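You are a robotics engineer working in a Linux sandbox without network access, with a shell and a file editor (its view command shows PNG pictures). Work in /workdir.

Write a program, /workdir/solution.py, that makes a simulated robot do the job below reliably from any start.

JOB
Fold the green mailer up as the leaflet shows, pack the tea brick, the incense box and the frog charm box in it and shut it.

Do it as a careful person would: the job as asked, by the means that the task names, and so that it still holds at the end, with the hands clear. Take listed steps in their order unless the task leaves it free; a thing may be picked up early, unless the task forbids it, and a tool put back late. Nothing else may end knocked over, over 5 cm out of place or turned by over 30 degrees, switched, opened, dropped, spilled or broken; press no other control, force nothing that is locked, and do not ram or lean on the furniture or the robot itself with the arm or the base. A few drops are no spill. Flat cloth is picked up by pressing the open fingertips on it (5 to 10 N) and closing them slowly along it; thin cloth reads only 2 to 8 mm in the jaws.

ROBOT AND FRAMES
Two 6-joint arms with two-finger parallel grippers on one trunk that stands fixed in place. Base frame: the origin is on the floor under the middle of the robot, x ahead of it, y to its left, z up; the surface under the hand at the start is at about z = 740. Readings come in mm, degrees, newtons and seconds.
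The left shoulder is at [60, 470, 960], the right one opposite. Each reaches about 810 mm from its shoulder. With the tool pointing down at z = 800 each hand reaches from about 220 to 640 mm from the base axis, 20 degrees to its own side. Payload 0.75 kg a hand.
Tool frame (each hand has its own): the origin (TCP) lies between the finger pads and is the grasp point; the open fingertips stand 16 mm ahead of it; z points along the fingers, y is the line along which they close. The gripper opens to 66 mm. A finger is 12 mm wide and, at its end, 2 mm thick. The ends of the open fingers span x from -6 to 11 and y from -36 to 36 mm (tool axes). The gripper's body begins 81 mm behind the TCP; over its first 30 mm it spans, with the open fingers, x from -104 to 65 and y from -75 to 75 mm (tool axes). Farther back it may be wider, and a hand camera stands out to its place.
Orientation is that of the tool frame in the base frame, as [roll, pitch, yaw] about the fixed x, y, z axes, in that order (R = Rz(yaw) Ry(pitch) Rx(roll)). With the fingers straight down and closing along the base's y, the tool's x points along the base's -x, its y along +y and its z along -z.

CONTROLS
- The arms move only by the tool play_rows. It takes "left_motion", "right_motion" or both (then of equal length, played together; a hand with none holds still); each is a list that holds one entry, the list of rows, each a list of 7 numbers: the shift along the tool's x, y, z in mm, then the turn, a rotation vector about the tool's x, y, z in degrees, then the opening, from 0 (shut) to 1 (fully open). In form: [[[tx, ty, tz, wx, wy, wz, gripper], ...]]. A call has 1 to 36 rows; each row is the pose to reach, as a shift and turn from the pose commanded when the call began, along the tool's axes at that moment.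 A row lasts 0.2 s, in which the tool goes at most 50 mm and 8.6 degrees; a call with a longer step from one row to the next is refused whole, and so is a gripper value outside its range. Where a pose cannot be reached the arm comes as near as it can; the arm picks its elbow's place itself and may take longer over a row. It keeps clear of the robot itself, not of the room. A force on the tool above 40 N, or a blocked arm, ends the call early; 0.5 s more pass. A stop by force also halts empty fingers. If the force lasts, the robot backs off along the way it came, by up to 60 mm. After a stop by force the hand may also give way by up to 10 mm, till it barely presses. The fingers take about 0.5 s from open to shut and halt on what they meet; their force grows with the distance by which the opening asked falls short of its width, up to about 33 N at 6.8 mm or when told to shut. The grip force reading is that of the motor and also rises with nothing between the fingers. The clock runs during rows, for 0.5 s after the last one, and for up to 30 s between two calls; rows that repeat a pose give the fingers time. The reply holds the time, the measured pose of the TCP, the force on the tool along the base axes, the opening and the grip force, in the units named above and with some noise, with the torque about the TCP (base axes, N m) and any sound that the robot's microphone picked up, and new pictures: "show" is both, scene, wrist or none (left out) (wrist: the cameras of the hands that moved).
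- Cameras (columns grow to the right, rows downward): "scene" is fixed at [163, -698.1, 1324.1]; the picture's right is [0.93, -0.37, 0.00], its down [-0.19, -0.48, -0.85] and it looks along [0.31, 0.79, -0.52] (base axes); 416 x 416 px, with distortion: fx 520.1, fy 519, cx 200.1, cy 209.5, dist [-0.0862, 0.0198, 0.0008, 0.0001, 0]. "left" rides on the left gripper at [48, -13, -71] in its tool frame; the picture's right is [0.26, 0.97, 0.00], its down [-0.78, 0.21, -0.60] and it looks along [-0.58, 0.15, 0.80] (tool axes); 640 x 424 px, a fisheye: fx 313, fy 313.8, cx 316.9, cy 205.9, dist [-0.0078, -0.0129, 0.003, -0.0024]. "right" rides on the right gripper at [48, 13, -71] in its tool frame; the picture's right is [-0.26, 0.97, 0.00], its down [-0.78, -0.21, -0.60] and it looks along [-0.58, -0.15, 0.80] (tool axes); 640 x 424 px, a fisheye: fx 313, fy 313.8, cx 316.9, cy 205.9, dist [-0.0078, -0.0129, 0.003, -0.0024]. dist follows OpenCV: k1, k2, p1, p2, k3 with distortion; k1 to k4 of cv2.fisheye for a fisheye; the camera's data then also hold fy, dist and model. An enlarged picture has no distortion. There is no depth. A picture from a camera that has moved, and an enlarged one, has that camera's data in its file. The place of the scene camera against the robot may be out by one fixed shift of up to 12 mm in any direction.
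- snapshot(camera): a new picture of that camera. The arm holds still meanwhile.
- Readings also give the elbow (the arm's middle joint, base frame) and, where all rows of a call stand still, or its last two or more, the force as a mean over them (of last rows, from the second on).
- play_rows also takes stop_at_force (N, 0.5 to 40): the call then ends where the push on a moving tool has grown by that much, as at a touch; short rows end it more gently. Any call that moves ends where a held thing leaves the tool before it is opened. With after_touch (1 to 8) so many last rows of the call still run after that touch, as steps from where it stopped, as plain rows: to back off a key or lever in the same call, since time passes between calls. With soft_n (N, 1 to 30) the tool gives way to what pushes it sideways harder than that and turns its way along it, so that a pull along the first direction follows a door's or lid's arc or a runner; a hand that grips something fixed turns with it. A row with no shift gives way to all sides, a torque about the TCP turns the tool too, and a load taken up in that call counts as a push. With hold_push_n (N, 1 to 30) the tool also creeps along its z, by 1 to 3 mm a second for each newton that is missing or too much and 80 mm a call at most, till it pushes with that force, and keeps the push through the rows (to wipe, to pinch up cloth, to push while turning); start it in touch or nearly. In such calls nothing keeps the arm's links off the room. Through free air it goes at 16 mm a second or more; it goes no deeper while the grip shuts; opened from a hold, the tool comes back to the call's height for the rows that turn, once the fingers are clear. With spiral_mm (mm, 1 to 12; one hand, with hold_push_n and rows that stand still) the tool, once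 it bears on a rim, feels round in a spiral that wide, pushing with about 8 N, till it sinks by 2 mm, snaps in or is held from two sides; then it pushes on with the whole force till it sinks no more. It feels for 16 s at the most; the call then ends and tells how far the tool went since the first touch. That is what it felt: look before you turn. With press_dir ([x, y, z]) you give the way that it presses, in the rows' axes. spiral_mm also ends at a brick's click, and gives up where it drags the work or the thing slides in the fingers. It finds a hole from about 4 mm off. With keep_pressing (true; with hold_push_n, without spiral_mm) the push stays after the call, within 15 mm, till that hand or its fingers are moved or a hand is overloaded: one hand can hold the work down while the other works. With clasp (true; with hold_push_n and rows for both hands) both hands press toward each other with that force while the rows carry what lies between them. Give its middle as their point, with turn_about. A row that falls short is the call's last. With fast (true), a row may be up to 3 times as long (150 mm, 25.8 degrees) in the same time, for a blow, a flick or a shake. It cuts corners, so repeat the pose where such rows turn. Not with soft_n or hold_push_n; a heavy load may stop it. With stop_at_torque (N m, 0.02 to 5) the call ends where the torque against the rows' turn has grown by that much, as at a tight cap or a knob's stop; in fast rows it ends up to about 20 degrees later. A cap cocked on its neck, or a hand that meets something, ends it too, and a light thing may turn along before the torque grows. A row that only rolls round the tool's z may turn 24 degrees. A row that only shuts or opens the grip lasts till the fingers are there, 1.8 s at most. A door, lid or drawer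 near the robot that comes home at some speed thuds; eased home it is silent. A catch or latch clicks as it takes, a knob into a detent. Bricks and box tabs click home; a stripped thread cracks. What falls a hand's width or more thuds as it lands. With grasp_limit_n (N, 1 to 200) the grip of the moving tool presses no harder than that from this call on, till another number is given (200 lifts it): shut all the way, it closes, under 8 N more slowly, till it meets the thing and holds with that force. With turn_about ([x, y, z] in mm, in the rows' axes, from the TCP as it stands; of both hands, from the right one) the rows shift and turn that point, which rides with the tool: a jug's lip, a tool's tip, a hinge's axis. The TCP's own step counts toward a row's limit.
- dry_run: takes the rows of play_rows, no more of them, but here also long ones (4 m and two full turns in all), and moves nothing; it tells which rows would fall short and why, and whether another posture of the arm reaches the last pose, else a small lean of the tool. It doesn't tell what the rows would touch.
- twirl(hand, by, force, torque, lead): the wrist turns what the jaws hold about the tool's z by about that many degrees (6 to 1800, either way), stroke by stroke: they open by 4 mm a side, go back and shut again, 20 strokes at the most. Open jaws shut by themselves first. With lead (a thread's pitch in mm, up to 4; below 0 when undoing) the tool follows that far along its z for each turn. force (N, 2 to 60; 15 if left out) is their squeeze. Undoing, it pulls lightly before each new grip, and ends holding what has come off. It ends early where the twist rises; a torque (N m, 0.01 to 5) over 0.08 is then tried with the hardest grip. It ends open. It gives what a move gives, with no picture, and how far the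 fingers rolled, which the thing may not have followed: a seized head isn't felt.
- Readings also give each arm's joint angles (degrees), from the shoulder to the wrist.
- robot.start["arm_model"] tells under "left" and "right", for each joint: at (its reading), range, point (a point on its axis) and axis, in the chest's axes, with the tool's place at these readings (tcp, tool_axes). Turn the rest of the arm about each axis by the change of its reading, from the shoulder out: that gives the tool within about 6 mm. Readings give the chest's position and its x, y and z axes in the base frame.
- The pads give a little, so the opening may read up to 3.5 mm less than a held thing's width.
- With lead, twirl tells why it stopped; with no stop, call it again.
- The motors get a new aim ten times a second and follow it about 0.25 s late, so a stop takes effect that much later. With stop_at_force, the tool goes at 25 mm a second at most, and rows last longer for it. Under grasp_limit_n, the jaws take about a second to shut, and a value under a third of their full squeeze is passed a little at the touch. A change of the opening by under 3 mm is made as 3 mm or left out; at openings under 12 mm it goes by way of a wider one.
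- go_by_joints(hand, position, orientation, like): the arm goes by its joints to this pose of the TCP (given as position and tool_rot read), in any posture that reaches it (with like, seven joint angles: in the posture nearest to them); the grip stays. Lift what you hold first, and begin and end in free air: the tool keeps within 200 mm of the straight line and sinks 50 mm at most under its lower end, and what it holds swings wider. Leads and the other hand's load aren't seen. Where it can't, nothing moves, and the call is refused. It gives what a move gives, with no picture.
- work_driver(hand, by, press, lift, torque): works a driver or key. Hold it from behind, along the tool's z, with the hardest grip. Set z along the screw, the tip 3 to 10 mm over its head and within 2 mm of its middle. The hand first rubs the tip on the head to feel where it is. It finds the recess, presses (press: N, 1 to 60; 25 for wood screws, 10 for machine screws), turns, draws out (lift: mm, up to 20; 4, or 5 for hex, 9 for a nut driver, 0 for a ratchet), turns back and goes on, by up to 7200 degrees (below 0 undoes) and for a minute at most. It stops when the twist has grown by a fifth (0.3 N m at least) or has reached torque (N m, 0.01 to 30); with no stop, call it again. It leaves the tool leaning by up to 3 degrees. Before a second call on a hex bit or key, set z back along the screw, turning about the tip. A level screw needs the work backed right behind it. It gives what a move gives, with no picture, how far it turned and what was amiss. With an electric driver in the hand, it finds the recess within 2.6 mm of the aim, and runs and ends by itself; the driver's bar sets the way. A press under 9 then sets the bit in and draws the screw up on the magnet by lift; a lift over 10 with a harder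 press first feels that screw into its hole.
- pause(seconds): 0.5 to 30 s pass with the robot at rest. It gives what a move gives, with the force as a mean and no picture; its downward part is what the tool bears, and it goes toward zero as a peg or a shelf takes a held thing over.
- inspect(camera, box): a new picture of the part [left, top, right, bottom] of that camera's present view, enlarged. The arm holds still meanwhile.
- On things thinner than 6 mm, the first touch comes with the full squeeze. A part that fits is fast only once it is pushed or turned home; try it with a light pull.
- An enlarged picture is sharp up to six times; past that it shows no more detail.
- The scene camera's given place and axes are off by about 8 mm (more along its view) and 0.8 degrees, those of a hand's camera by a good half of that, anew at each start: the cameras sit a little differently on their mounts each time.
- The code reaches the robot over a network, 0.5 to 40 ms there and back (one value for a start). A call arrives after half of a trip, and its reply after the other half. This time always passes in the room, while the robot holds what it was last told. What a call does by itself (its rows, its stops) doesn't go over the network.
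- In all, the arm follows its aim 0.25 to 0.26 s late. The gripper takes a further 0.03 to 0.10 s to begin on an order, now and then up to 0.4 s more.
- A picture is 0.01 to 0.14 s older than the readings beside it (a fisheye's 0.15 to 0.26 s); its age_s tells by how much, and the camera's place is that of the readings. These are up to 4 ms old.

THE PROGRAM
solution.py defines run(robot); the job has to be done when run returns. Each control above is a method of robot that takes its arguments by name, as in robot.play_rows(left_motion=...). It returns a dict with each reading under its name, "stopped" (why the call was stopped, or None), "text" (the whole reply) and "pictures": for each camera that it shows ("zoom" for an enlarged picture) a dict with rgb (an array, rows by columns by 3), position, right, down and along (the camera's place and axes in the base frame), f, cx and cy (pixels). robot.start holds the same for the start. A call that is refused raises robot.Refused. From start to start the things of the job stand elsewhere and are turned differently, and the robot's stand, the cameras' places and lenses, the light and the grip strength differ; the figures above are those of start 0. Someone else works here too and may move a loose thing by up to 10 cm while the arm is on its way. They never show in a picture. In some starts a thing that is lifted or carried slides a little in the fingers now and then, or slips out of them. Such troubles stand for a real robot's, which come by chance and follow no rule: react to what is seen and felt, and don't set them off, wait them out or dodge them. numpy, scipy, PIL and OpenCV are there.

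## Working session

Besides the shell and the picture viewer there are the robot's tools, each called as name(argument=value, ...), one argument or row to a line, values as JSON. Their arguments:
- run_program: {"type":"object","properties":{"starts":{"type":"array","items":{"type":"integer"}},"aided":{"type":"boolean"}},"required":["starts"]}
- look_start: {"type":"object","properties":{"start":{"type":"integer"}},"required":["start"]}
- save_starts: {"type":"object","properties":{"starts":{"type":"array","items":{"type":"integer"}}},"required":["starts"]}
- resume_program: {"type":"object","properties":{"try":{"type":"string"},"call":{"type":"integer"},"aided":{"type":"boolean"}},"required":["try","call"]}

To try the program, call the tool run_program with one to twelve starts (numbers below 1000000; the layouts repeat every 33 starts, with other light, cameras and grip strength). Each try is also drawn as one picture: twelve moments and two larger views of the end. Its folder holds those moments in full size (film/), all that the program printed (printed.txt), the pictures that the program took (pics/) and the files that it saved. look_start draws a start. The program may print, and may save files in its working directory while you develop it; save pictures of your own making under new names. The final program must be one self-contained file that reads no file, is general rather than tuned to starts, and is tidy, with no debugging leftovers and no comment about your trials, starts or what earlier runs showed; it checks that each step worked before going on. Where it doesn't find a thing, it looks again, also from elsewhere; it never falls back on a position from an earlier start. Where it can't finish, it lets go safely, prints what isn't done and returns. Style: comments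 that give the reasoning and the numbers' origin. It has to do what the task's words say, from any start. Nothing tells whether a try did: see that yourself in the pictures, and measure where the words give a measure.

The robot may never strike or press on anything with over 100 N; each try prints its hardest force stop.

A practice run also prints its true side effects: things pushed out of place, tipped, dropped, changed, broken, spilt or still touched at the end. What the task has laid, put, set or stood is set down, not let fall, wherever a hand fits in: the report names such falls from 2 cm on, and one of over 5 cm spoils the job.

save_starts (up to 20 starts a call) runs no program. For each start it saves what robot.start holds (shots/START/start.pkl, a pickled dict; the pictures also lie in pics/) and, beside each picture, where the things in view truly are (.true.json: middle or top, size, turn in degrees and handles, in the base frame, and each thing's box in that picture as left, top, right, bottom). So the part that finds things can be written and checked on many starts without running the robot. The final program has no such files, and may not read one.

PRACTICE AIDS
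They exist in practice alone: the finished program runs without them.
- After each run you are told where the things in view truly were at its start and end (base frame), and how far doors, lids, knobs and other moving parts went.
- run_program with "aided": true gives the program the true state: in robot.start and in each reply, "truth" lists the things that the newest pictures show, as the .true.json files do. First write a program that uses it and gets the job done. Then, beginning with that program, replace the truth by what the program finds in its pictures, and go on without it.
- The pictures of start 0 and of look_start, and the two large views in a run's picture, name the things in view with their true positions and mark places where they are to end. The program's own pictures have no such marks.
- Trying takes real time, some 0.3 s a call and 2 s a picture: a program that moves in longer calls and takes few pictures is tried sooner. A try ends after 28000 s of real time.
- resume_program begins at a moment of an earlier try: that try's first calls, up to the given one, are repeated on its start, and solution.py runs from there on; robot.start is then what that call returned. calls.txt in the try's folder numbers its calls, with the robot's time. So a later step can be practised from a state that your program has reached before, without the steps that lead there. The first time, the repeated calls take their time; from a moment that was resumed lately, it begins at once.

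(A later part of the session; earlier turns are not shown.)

```bash
cd /workdir/src; cat g_fold.py
```

```text
    # -- Helpers for all steps. Panels are named as for the left side: 1 is the own side, -1 the other.

    def key(self, name):
        return name if isinstance(name, str) else (name[0], name[1] * self.side)

    def fold(self, name):
        return self.mailer.folds[self.key(name)]

    def expect(self, changes):
        self.mailer = self.mailer.changed({self.key(name): value for name, value in changes.items()})

    def placed(self, name, changes=()):
        return folded({**{panel: self.fold(panel) for panel in PANELS}, **dict(changes)})[name]

    def spot(self, name, point, changes=()):
        """Where a point of the flat blank's panel is, with the given creases changed."""
        axes, shift = self.placed(name, changes)
        return axes @ point + shift

    def riding(self, name, pose, changes=()):
        """A pose given against the flat blank's panel, carried along with it."""
        axes, shift = self.placed(name, changes)
        return Pose(axes @ pose.at + shift, axes @ pose.axes, pose.grip, axes @ pose.push)

    def standing(self):
        """Points on whatever stands up from the table."""
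        cloud = np.vstack([self.mailer.cloud(), *self.things.values()])
        return cloud[cloud[:, 2] > TABLE + 8]

    def lift_off(self, arm, step=None):
        """Takes the force off, then the hand away: back along its fingers, unless told otherwise."""
        pose = self.aim(arm).moved(push=NONE)
        step = -50 * pose.axes[:, 2] if step is None else step
        self.go(arm, pose)
        self.go(arm, pose.moved(step / 5), pose.moved(step), speed=10)

    def let_go(self, arm):
        held = self.aim(arm).moved(push=NONE)
        self.go(arm, held, held, *[held.moved(grip=.45)] * 3)
        self.lift_off(arm)

    def pin(self, points, stroke, shapes=(), force=24, stay=False):
        """The other hand pins the blank to the table, at one of the points where it is clear of the own hand's
        stroke and of the shapes that the card will take."""
        card = np.vstack([self.standing(), *(self.shaped(shape).cloud() for shape in shapes)])
        spot = self.mailer.origin + self.frame @ vec(*points[0], CARD)[:3]
        card, hand = card[(card[:, 2] > TABLE + 8) & (np.linalg.norm(card - spot, axis=1) > 14)], self.sweep(self.own, stroke)
        held = self.aim(self.other)
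        if held.push.any() and any(norm(held.at[:2] - point[:2]) < 12 for point in points):
            if hand_distance(*self.to_base(held), 0, card) > 6 and hand_distance(*self.to_base(held), 0, hand) > 22:
                return
        for arm in self.arms.values():
            if arm.push.any():
                self.lift_off(arm)
        if not stay:
            self.stand_back(self.own)
        for pose in self.free_poses(self.other, points, hand, card)[:40]:
            down = [pose.moved(-height * pose.axes[:, 2]) for height in (50, 12, 0)]
            if self.is_free(self.other, down[:2], 4):
                self.report('pin', pose.at, pose.axes[:, 2])
                self.approach(self.other, down)
                self.go(self.other, down[1], speed=10)
                self.go(self.other, down[2], speed=2)
                self.press(self.other, force)
                return
        raise Trouble('no place to hold the blank')

    def press(self, arm, force):
        """Leans on what lies under the hand."""
        arm.goal = arm.q.copy()
        self.play({arm: [(arm.goal, arm.grip, -k * force * UP) for k in (.5, 1)]})
        if abs(arm.force[2] - force) > 4:
            self.play({arm: [(arm.goal, arm.grip, arm.push + np.clip(arm.force[2] - force, -8, 8) * UP)]})
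        self.report('press', (self.frame.T @ arm.force).round())

    def is_free(self, arm, stroke, need=6):
        """Whether the arm can make the stroke at ease, and without touching anything that stands."""
        ease, rows = self.rehearse(arm, stroke)
        cloud = self.obstacles(arm)
        cloud = cloud[cloud[:, 2] > TABLE + 8]
        return ease > 15 and all(hand_distance(*arm.pose(q), grip, cloud) > need for q, grip, _ in rows)

    def stand_back(self, arm):
        self.swing(arm, vec(25, -5, 105, 0, 65, 0), arm.grip)

    def hands_off(self):
        for arm in self.arms.values():
            if arm.push.any():
                self.lift_off(arm)
        for arm in self.arms.values():
            self.stand_back(arm)

    def slide(self, x, y, yaw):
        """Both hands press on the blank and slide it to a new place."""
        self.hands_off()
        self.face(1)
        step, spin = self.frame.T @ (vec(x, y, TABLE) - self.mailer.origin), wrap(yaw - self.mailer.yaw)
        shares = np.r_[0, steps(0, 1, 1 / max(norm(step) / 8, abs(spin) / 2.5, 1))]
        flat, strokes = self.fold('back') < 5, []
        places = [(0, 115), (40, 115), (85, 115), (170, 115)] if flat else [(0, 175), (0, 150), (0, 50), (0, 10)]
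        for arm in (self.own, self.other):
            options, cloud = [], self.obstacles(arm)
            cloud = cloud[cloud[:, 2] > TABLE + 8]
            for (along, out), look, lean, ahead in itertools.product(places, range(0, 360, 30), (0, 12, 24), (0, -12)):
                axes = upright(look, ahead, lean * arm.sign)
                stroke = [Pose(rz(spin * k) @ vec(along, out * arm.sign, CARD + 1) + step * k,
                               rz(-self.mailer.yaw if flat else spin * k) @ axes) for k in shares]
                moments = [self.to_base(stroke[k]) for k in (0, len(stroke) // 2, -1)]
                room = min(28, *(max(map(arm.ease, arm.postures(*at)), default=0) for at in moments))
                if room > 15:
                    room = min(room, hand_distance(*moments[0], 0, cloud) + 12,
                               *(deck_distance(hand_points(*at, 0)) for at in moments))
                if room > 15:
                    options.append((room - along / 100 + out / 100 + flat * lean / 10, stroke))
            for _, stroke in sorted(options, key=lambda option: -option[0]):
                path = [stroke[0].moved(-60 * stroke[0].axes[:, 2]), *stroke]
                if self.rehearse(arm, path)[0] > 15 and self.is_free(arm, path[:2], 3):
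                    break
            else:
                raise Trouble('the blank lies out of reach')
            strokes.append(stroke)
            self.approach(arm, path)
        self.go_both(*([s[0].moved(-9 * s[0].axes[:, 2])] for s in strokes), speed=10)
        self.go_both(*([s[0].moved(-2 * UP), s[0].moved(push=-13 * UP)] for s in strokes), speed=2)
        # The table's friction would hold the soft arms back: it is fed forward.
        self.go_both(*([b.moved(push=arm.push + 5 * (b.at - a.at) / max(norm(b.at - a.at), 1)) for a, b in zip(s, s[1:])]
                       for s, arm in zip(strokes, self.arms.values())))
        self.go_both(*([s[-1].moved(push=-6 * UP), s[-1], s[-1], s[-1].moved(-60 * s[-1].axes[:, 2])] for s in strokes), speed=8)
        self.mailer = self.mailer.changed({'x': x, 'y': y, 'yaw': yaw})

    # -- Folding panels that lie flat

    def choose(self, arm, strokes, without=None, avoid=np.zeros((0, 3))):
        """Of the named strokes, the one that leaves the arm most room: at its joints, from deck and table, and
        from what stands of the mailer, save the panels in `without`."""
        cloud = np.zeros((0, 3)) if without is None else self.mailer.cloud([self.key(name) for name in without])
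        cloud = cloud[cloud[:, 2] > TABLE + 8]

        def room(stroke):
            ease, rows = self.rehearse(arm, stroke)
            for q, grip, _ in (rows or [])[::2]:
                points = hand_points(*arm.pose(q), grip)
                ease = min(ease, deck_distance(points) + 5, points[-len(BODY_POINTS):, 2].min() - TABLE + 10,
                           hand_distance(*arm.pose(q), grip, cloud) + 12,
                           hand_distance(*arm.pose(q), grip, avoid) - 8)
            return ease
        scores = {stance: min(room(stroke), 32) - abs(stance[1]) / 5 for stance, stroke in strokes.items()}
        self.report('choose', max(scores, key=scores.get), max(scores.values()))
        return max(scores, key=scores.get)

    def shaped(self, shape):
        return self.mailer.changed({self.key(name): fold for name, fold in shape.items()})

    def poke(self, arm, moments, avoid=(), grip=0):
        """Poses of the fingertips at the moments (point, shape of the mailer), in the one stance that leaves most
        room: from the card, but for the last 25 mm of the fingers, and from deck, table and the joints' stops."""
        others = np.vstack([np.zeros((0, 3)), *avoid, *self.things.values()])
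        clouds = []
        for point, shape in moments:
            cloud = self.shaped(shape).cloud()
            clouds.append(cloud[np.linalg.norm(cloud - self.mailer.origin - self.frame @ point, axis=1) > 25])
        best = (0, None)
        for lean, way, look in itertools.product((0, 15, 30, 42, 54, 66, 78), range(0, 360, 20), range(0, 360, 30)):
            axes = rz(way) @ upright(look, lean)
            if any(axes[:, 2] @ (b - a) < .15 * norm(b - a) for (a, _), (b, _) in zip(moments, moments[1:])):
                continue
            poses = [Pose(point, axes, grip) for point, _ in moments]
            poses.insert(0, poses[0].moved(-50 * axes[:, 2]))
            score = 30 - lean / 30
            for pose, cloud in zip(poses[::-1], clouds[::-1] + clouds[:1]):
                tcp, _ = at = self.to_base(pose)
                score = min(score, max(map(arm.ease, arm.postures(*at)), default=0) - lean / 30)
                if score > best[0]:
                    points = hand_points(*at, grip)
                    score = min(score, deck_distance(points), points[-len(BODY_POINTS):, 2].min() - TABLE + 5,
                                3 * hand_distance(*at, grip, cloud) - lean / 30, hand_distance(*at, grip, others) - 10)
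                if score <= best[0]:
                    break
            else:
                best = (score, poses, (lean, way, look))
        if not best[1]:
            raise Trouble(f'the {arm.name} hand has no room to work')
        self.report('poke', arm.name, best[0], best[2])
        return best[1]

    def rim(self, flap, angle, height=0.):
        """The flap's edge, on its outer face, with the creases bent by `angle` in all."""
        changes = {name: self.fold(name) + give * min(angle / 10, 1) for name, give in flap.gives.items()}
        changes.update(dict.fromkeys(flap.creases, angle / len(flap.creases)))
        return self.spot(flap.panel, vec(*flap.edge, height), changes)

    def scoop(self, flap, top, hold, preload):
        """Lifts a flap that lies flat. One finger is set on the table beside its cut edge, and the jaws press it
        against that edge with a limited force, so that friction carries the edge up."""
        arm, way = self.own, flap.way

        def rise(angle):
            return self.rim(flap, angle, CARD / 2) - self.rim(flap, 0, CARD / 2)

        beside = vec(*flap.edge, 0) + 7 * way
        path = [60 * UP, NONE, rise(top / 2), rise(top), rise(top) + 40 * UP]
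        strokes = {stance: [finger_at(beside + step, flap.tool(stance, 10), -way) for step in path]
                   for stance in itertools.product((90, -90), (0, 12, -12, 24, -24))}
        stroke = strokes[self.choose(arm, strokes)]
        self.pin(hold, stroke, force=26)
        self.locate()
        self.approach(arm, stroke)
        self.go(arm, stroke[1].moved(12 * UP), speed=10)
        self.go(arm, stroke[1].moved(-UP), speed=2)
        self.press(arm, 8)
        # The leaning jaw climbs as it closes, and would slip off the top of the edge: it is kept pressed down.
        holder, start = self.aim(self.other), self.aim(arm).moved(grip=0)
        self.go(arm, *[start.moved(push=-10 * UP - 3 * way * k) for k in (0, 0, 0, .5, 1, 1, 1)], grasp_limit_n=3)
        start = start.moved(-(66 - arm.gap) / 2 * sin(10) * UP)
        # The table holds the blank with only a quarter of the holder's force, so the holder pushes back.
        self.go(self.other, holder.moved(push=holder.push + .6 * preload * way))
        self.go(arm, *[start.moved(push=-10 * UP - preload * way * k) for k in (.5, .75, 1, 1)], grasp_limit_n=.6 * preload)
        self.peek('loaded')
        lever = norm(rise(60))
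        angles = np.cumsum(np.minimum(np.arange(60) / 2, 4)) * 57.3 / lever  # a gentle start, then 4 mm a row
        self.go(arm, *(start.moved(rise(a), push=min(a / 4, 2.5) * flap.along(a + 90) - preload * flap.along(a))
                       for a in [*angles[angles < top], top]))
        self.peek('up')
        self.go_both([self.aim(arm).moved(push=NONE, grip=1)] * 3, [holder])
        self.go(arm, stroke[-1], speed=10, grasp_limit_n=200)
        self.bent(flap, top)

    def bent(self, flap, top):
        self.expect(dict.fromkeys(flap.creases, set_after(top / len(flap.creases))))
        self.report_view('rest')

    def behind(self, flap, look, angle, lean, depth, grip):
        """A finger behind the flap, its tip `depth` past the edge. Till the flap leans away from the finger, its
        edge bears on the finger's face: the pad, or with the jaws shut the flank, which tapers by 25 degrees."""
        face = 90 - lean + (0 if grip else 25)
        tip = self.rim(flap, angle) - depth * flap.along(max(face, angle))
        tip[2] = max(tip[2], 6)
        return finger_at(tip, flap.tool(look, lean), -flap.way, grip)

    def cam(self, flap, stance, angles, leans, depth, grip):
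        """Poses that take a raised flap through the angles by its edge. `leans` pairs angles with the hand's lean."""
        poses = [self.behind(flap, stance, a, np.interp(a, *leans), depth, grip) for a in angles]
        start = poses[0].moved(10 * flap.way)
        return [start.moved(50 * UP), start, *poses]

    def arc(self, flap, stance, keys, grip=0):
        """Poses of a fingertip on a flap's outer face, through keys of distance from the crease, angle and lean."""
        crease = PANELS[flap.creases[0]][2]
        hinge = vec(*flap.edge, CARD / 2) * (1 - np.abs(flap.way)) + crease * flap.way
        keys = np.array(keys, float)
        keys = [keys[0]] + [a + k * (b - a) for a, b in zip(keys, keys[1:]) for k in steps(0, 1, 5 / max(abs(b - a)[1], 5))]
        return [finger_at(hinge + radius * flap.along(angle) + 2.5 * flap.along(angle - 90), flap.tool(stance, lean),
                          -flap.way, grip) for radius, angle, lean in keys]

    def push_over(self, flap, hold, looks, stroke_for, force=0):
        """Bends a flap over with the stroke, in the stance that suits it best, pressing it down before the way back."""
        strokes = {stance: stroke_for(stance) for stance in itertools.product(looks, (0, 12, -12, 24, -24))}
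        stance = self.choose(self.own, {stance: sum(parts, []) for stance, parts in strokes.items()})
        there, back = strokes[stance]
        shapes = [dict.fromkeys(flap.creases, a) for a in steps(0, 165 if force else 90, 15)]
        self.pin(hold, there + back, shapes)
        self.locate()
        self.approach(self.own, there + back)
        self.go(self.own, *there, speed=12)
        self.peek('there')
        if force:
            for f in force:
                self.go(self.own, *[there[-1].moved(push=-k * f * UP) for k in (.8, 1, 1)])
                self.peek(f)
        self.go(self.own, *back, speed=12)
        self.expect(dict.fromkeys(flap.creases, 83))
        self.report_view('rest')

    def lift_by(self, flap, crease, top, holds, last_lean):
        """Pinches a raised flap and pulls the panels that it hangs on up by it, about `crease`."""
        arm, first = self.own, sum(map(self.fold, flap.creases)) - 10
        bent = {name: 80 / len(flap.creases) for name in flap.creases}
        parent, _, distance, _ = PANELS[flap.creases[0]]
        joint = vec(*flap.edge, CARD / 2) * (1 - np.abs(flap.way)) + distance * flap.way
        grasp = self.spot(flap.panel, vec(*flap.edge, CARD / 2) - 24 * flap.way, bent) - self.spot(parent, joint)
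        shapes = [{crease: a, **{name: max(80 - a, 0) / len(flap.creases) for name in flap.creases}}
                  for a in [0, *steps(0, top, 5)]]

        def strokes(stance):
            grab = self.cam(flap, stance, [first, *steps(first, 80, 4)], [(30, 80), (22, 10)], 24, .7)
            pull = []
            for shape in shapes:
                lean = np.interp(shape[crease], (0, top / 2, top), (10, 5, last_lean))
                spin = turn(np.cross(UP, flap.way) * (lean - 10))
                pull.append(Pose(self.spot(parent, joint, shape) + spin @ grasp, flap.tool(stance, lean)))
            return grab, pull
        options = {stance: strokes(stance) for stance in itertools.product((90, -90), (0, 12, -12, 24, -24))}
        grab, pull = options[self.choose(arm, {stance: a + b for stance, (a, b) in options.items()})]
        self.pin(holds[0], grab)
        self.approach(arm, grab + pull)
        self.go(arm, *grab[1:], speed=10)
        self.peek('cam')
        self.go(arm, *[finger_at(pull[0].at + 1.5 * flap.way, pull[0].axes, -flap.way, g) for g in (.6, .5, .4, .3, .2, .1, 0, 0)])
        self.expect(bent)
        self.peek('pinched')
        self.pin(holds[1], pull, shapes[::3], stay=True)
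        self.go(arm, *pull, speed=12)
        self.peek('pulled')
        self.report_view('pulled')
        rest = pull[int(len(pull) * .6)]
        self.go(arm, *pull[:int(len(pull) * .6):-1], rest, rest.moved(grip=.8), rest.moved(grip=.8))
        self.go(arm, rest.moved(60 * UP, grip=.8))
        self.expect({**dict.fromkeys(flap.creases, 15), crease: set_after(top)})
        self.report_view('rest')

    def fold_ear(self, wall, top):
        """Sweeps an ear in with the shut hand, which lies well over to pass under the lid's wing. The push ends low
        on the ear, where it has little leverage to bend the wall back."""
        arm, ear, way = self.own, (wall + ' ear', 1), PANELS[wall][1][0]
        self.locate()
        first = min(self.fold(ear) - 25, -35)

        def stroke_for(look, leans, headings):
            poses = []
            for angle in [first, *steps(first, top, 6)]:
                shape = {ear: angle, wall: np.interp(angle, (-10, 50, 100, 150), (self.fold(wall), 85, 78, 68))}
                point = vec(way * (WALL + np.interp(angle, (80, 140), (27, 15))), EAR + 33, -2)
                axes = upright(look, 0, np.interp(angle, (60, top), leans))
                poses.append(Pose(self.spot(ear, point, shape), rz(way * np.interp(angle, (0, 70, top), headings)) @ axes))
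            leave = poses[:-int((top - 65) / 6):-1]
            return [poses[0].moved(-60 * poses[0].axes[:, 2]), *poses], leave + [leave[-1].moved(vec(0, 40, 40))]
        ends = [((55, 55), (-25, 0, 22))] if wall == 'back' else [((45, 35), (-8, 5, 25)), ((40, 25), (0, 15, 35))]
        options = {(look, 0, *end): stroke_for(look, *end) for look in range(0, 360, 30) for end in ends}
        look = self.choose(arm, {look: a + b for look, (a, b) in options.items()}, ['front', 'back', ear])
        push, leave = options[look]
        self.pin(BASE_POINTS + [(0, -125)], push + leave)
        self.approach(arm, push + leave)
        self.go(arm, *push[:len(push) // 2], speed=10)
        self.peek('half')
        self.go(arm, *push[len(push) // 2:], speed=10)
        self.peek('in')
        self.report_view('in')
        self.go(arm, *leave)
        self.expect({ear: set_after(top)})
        self.report_view('rest')

    def hold_front(self, avoid, depth=17, force=10):
        """The other hand pinches the front wall, stands it upright and bears down on it, which holds the whole box."""
        arm, first = self.other, self.fold('front')

        def stroke(look, aside):
            # As far out as the finger's flank, which widens by 25 degrees, still misses the side wall.
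            y = -74 - depth * sin(aside) / cos(aside) + (3 + .47 * depth / cos(aside)) / cos(aside)

            def at(angle, grip=0.):
                pose = Pose((-117.8 + depth, y, CARD / 2), ry(-90) @ upright(look, 0, aside), grip)
                return self.riding('front', pose, {'front': angle})
            enter = at(first, .45)
            return [enter.moved(-45 * enter.axes[:, 2]), enter, at(first), at(first)], [at(a) for a in steps(first - 1, 91, 3)]
        options = {(look, 0, aside): stroke(look, aside) for look in (90, -90) for aside in (-25, -33, -40, -46)}
        enter, pull = options[self.choose(arm, {k: a + b for k, (a, b) in options.items()}, ['front'], avoid)]
        self.approach(arm, enter + pull)
        self.go(arm, *enter, speed=10)
        self.go(arm, *pull, *[pull[-1].moved(push=-force * UP)] * 2, speed=4)
        self.expect({'front': 91})
        self.peek('front held')

    def raise_strokes(self):
        """Poses of the shut hand that push the side wall up by its inner wall, and iron its top flat with the
        fingers' flank. Without that the whole bend may go into the second crease, and the tab would stay too high."""
        keys = [('side', 1), ('top', 1), ('inner', 1)]
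        # The finger first rises with the cut edge, which would jam on it, then stays low till the inner wall stands:
        # only there has it the leverage to break the side wall's fresh crease.
        path = [(238, 60, 42), (238, 7, 42), (215, 7, 42), (196, 25, 42)]
        for side in np.linspace(0, 90, 19):
            point = self.spot(keys[2], vec(0, INNER + 22, -1.5), zip(keys, (side, 10, 75 - side / 6)))
            path.append((*point[1:], np.interp(side, (10, 70), (42, 62))))

        def stroke(look, heading, x):
            return [Pose((x, y, z), rz(heading) @ upright(look, 0, lean)) for y, z, lean in path + [(60, 76, 62)]]
        options = {(look, 0, heading, x): stroke(look, heading, x)
                   for look in (180, 90, -90) for heading in (0, -12, -24) for x in (-10, -25)}
        return options[self.choose(self.own, options, ['front', ('front ear', 1), ('back ear', 1), *keys])]

    def roll_strokes(self):
        """Poses in which the inner finger pushes the side up, close to its top, and then takes the inner wall down
        into the box, while the outer finger comes in behind the side wall."""
        def pose(side, curl):
            reach, lean = np.interp(curl, (100, 115, 140, 180), (18, 36, 40, 44)), np.interp(side + curl, (110, 185, 200, 230), (10, 20, 20, 0))
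            point = self.spot(('inner', 1), vec(0, INNER + reach, -1.5), zip(SIDE_CREASES, (side, curl / 2, curl / 2)))
            outside = SIDE + np.interp(curl, (100, 115), (50, 3))
            grip = min((outside - point[1]) / cos(lean) / 66, 1) if curl > 100 else 1
            return finger_at(point, turn(-12 * Y) @ upright(180, 0, lean), Y, grip)
        poses = [pose(side, min(side + 50, 100)) for side in np.linspace(25, 90, 14)]
        poses += [pose(90, curl) for curl in (*steps(100, 115, 2.5), *steps(115, 176, 5))]
        return [poses[0].moved(vec(0, 15, 50)), *poses]

    def make_side(self):
        arm, keys = self.own, [('side', 1), ('top', 1), ('inner', 1)]
        self.hands_off()
        self.locate()
        rise, low = self.raise_strokes(), self.mailer
        self.expect(dict(zip(keys, (47, 45, 30))))
        roll = self.roll_strokes()
        avoid = np.vstack([self.sweep(arm, rise), self.sweep(arm, roll + [roll[-1].moved(90 * UP, grip=.5)])])
        self.mailer = low
        self.hold_front(avoid)
        self.locate()
        self.approach(arm, rise)
        self.go(arm, *rise[:5], speed=10)
        self.peek('up')
        self.go(arm, *rise[5:12], speed=10)
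        self.peek('half')
        self.go(arm, *rise[12:-1], speed=10)
        self.peek('stop')
        self.go(arm, rise[-1], speed=4)
        self.peek('flat')
        for push in ((0, -5, -8), (0, -8, -16), (0, -6, -24)):
            self.go(arm, *[rise[-1].moved(vec(0, -2, -3), push=push)] * 2)
            self.peek(push)
        self.go(arm, rise[-1], rise[-2], *rise[-4:-12:-2], rise[-12].moved(vec(0, 25, 40)))
        self.expect(dict(zip(keys, (47, 45, 30))))
        self.report_view('raised')
        self.mark(f'raised{self.side}')
        self.locate()
        roll = self.roll_strokes()
        self.approach(arm, roll)
        self.go(arm, *roll[:15], speed=10)
        self.peek('stood')
        self.go(arm, *roll[15:21], speed=10)
        self.peek('caught')
        self.go(arm, *roll[21:], speed=10)
        self.peek('over')
        clamp = roll[-1].moved(grip=0)
        self.go(arm, *[clamp] * 4, grasp_limit_n=15)
        self.peek('squeezed')
        self.go(arm, *(clamp.moved(push=-force * UP) for force in (10, 18, 24, 28, 28)))
        self.peek('down')
        self.go(arm, clamp, clamp)
        self.go(arm, *(clamp.moved(grip=grip) for grip in (.2, .3, .4, .5, .5)), grasp_limit_n=200)
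        self.peek('open')
        self.lift_off(arm, 90 * UP)
        self.expect({('side', 1): 90, ('top', 1): 75, ('inner', 1): 105})
        self.peek('lifted')
        self.mark(f'lifted{self.side}')
        self.locate()
        top = Pose((0, 83, 70), turn(-12 * Y) @ upright(180, 0, 8))
        self.approach(arm, [top.moved(40 * UP), top])
        self.go(arm, top.moved(10 * UP))
        self.go(arm, top, speed=2)
        for force in (12, 21):
            self.go(arm, *[top.moved(push=-force * UP)] * 2)
            self.peek(force)
        self.lift_off(arm)
        self.expect({('top', 1): 88, ('inner', 1): 92})
        self.let_go(self.other)
        self.report_view('side')

    def raise_back(self):
        flap = Flap(['back'], 'back', (LID, -35))
        first = self.fold('back') - 5
        over = [(56, first, 62), (56, 75, 56), (56, 100, 35), (58, 135, 10), (59, 158, 0)]

        def stroke(stance):
            poses = self.arc(flap, stance, over)
            away = [poses[0].moved(vec(90, 0, 30)), poses[0].moved(vec(40, 0, 0))]
            return away + poses, poses[::-1] + away[::-1]
        self.push_over(flap, [(0, -145), (0, -152)], (0, 20, -20, 45, -45, 90, -90), stroke, (16, 23, 29))

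    def raise_front(self):
        flap = Flap(['front'], 'front', (-117.8, -55))
        first = self.fold('front') - 10

        def stroke(stance):
            leans = [(60, 110, 135, 165), (12, 18, 28, 35)]
            lift = self.cam(flap, stance, [first, *steps(first, first + 12, 2), *steps(first + 12, 100, 4)], leans, 14, 1)
            over = [(54, 104, 18), (57, 135, 28), (58, 158, 35)]
            back = self.arc(flap, stance, over[::-1] + [(54, 70, 18)], .45)
            return lift + self.arc(flap, stance, over, .45), back + [back[-1].moved(60 * UP)]
        self.push_over(flap, [(0, -145), (10, -152)], (90, -90), stroke, (16, 23, 29))

    def stand_back_wall(self):
        first = self.fold('back') - 12

        def stroke(stance):
            axes = rz(-28) @ upright(stance[0], 0, 60 + stance[1] / 2)
            poses = [Pose(self.spot(('wing', 1), vec(WALL + 112, 116, -2), {'back': a}), axes) for a in [first, *steps(first, 96, 4)]]
            return [poses[0].moved(-50 * axes[:, 2]), *poses], [poses[-6], poses[-6].moved(-50 * axes[:, 2])]
        self.push_over(Flap(['back'], 'back', (LID, 0)), BASE_POINTS + [(0, -125)], range(0, 360, 30), stroke)
```

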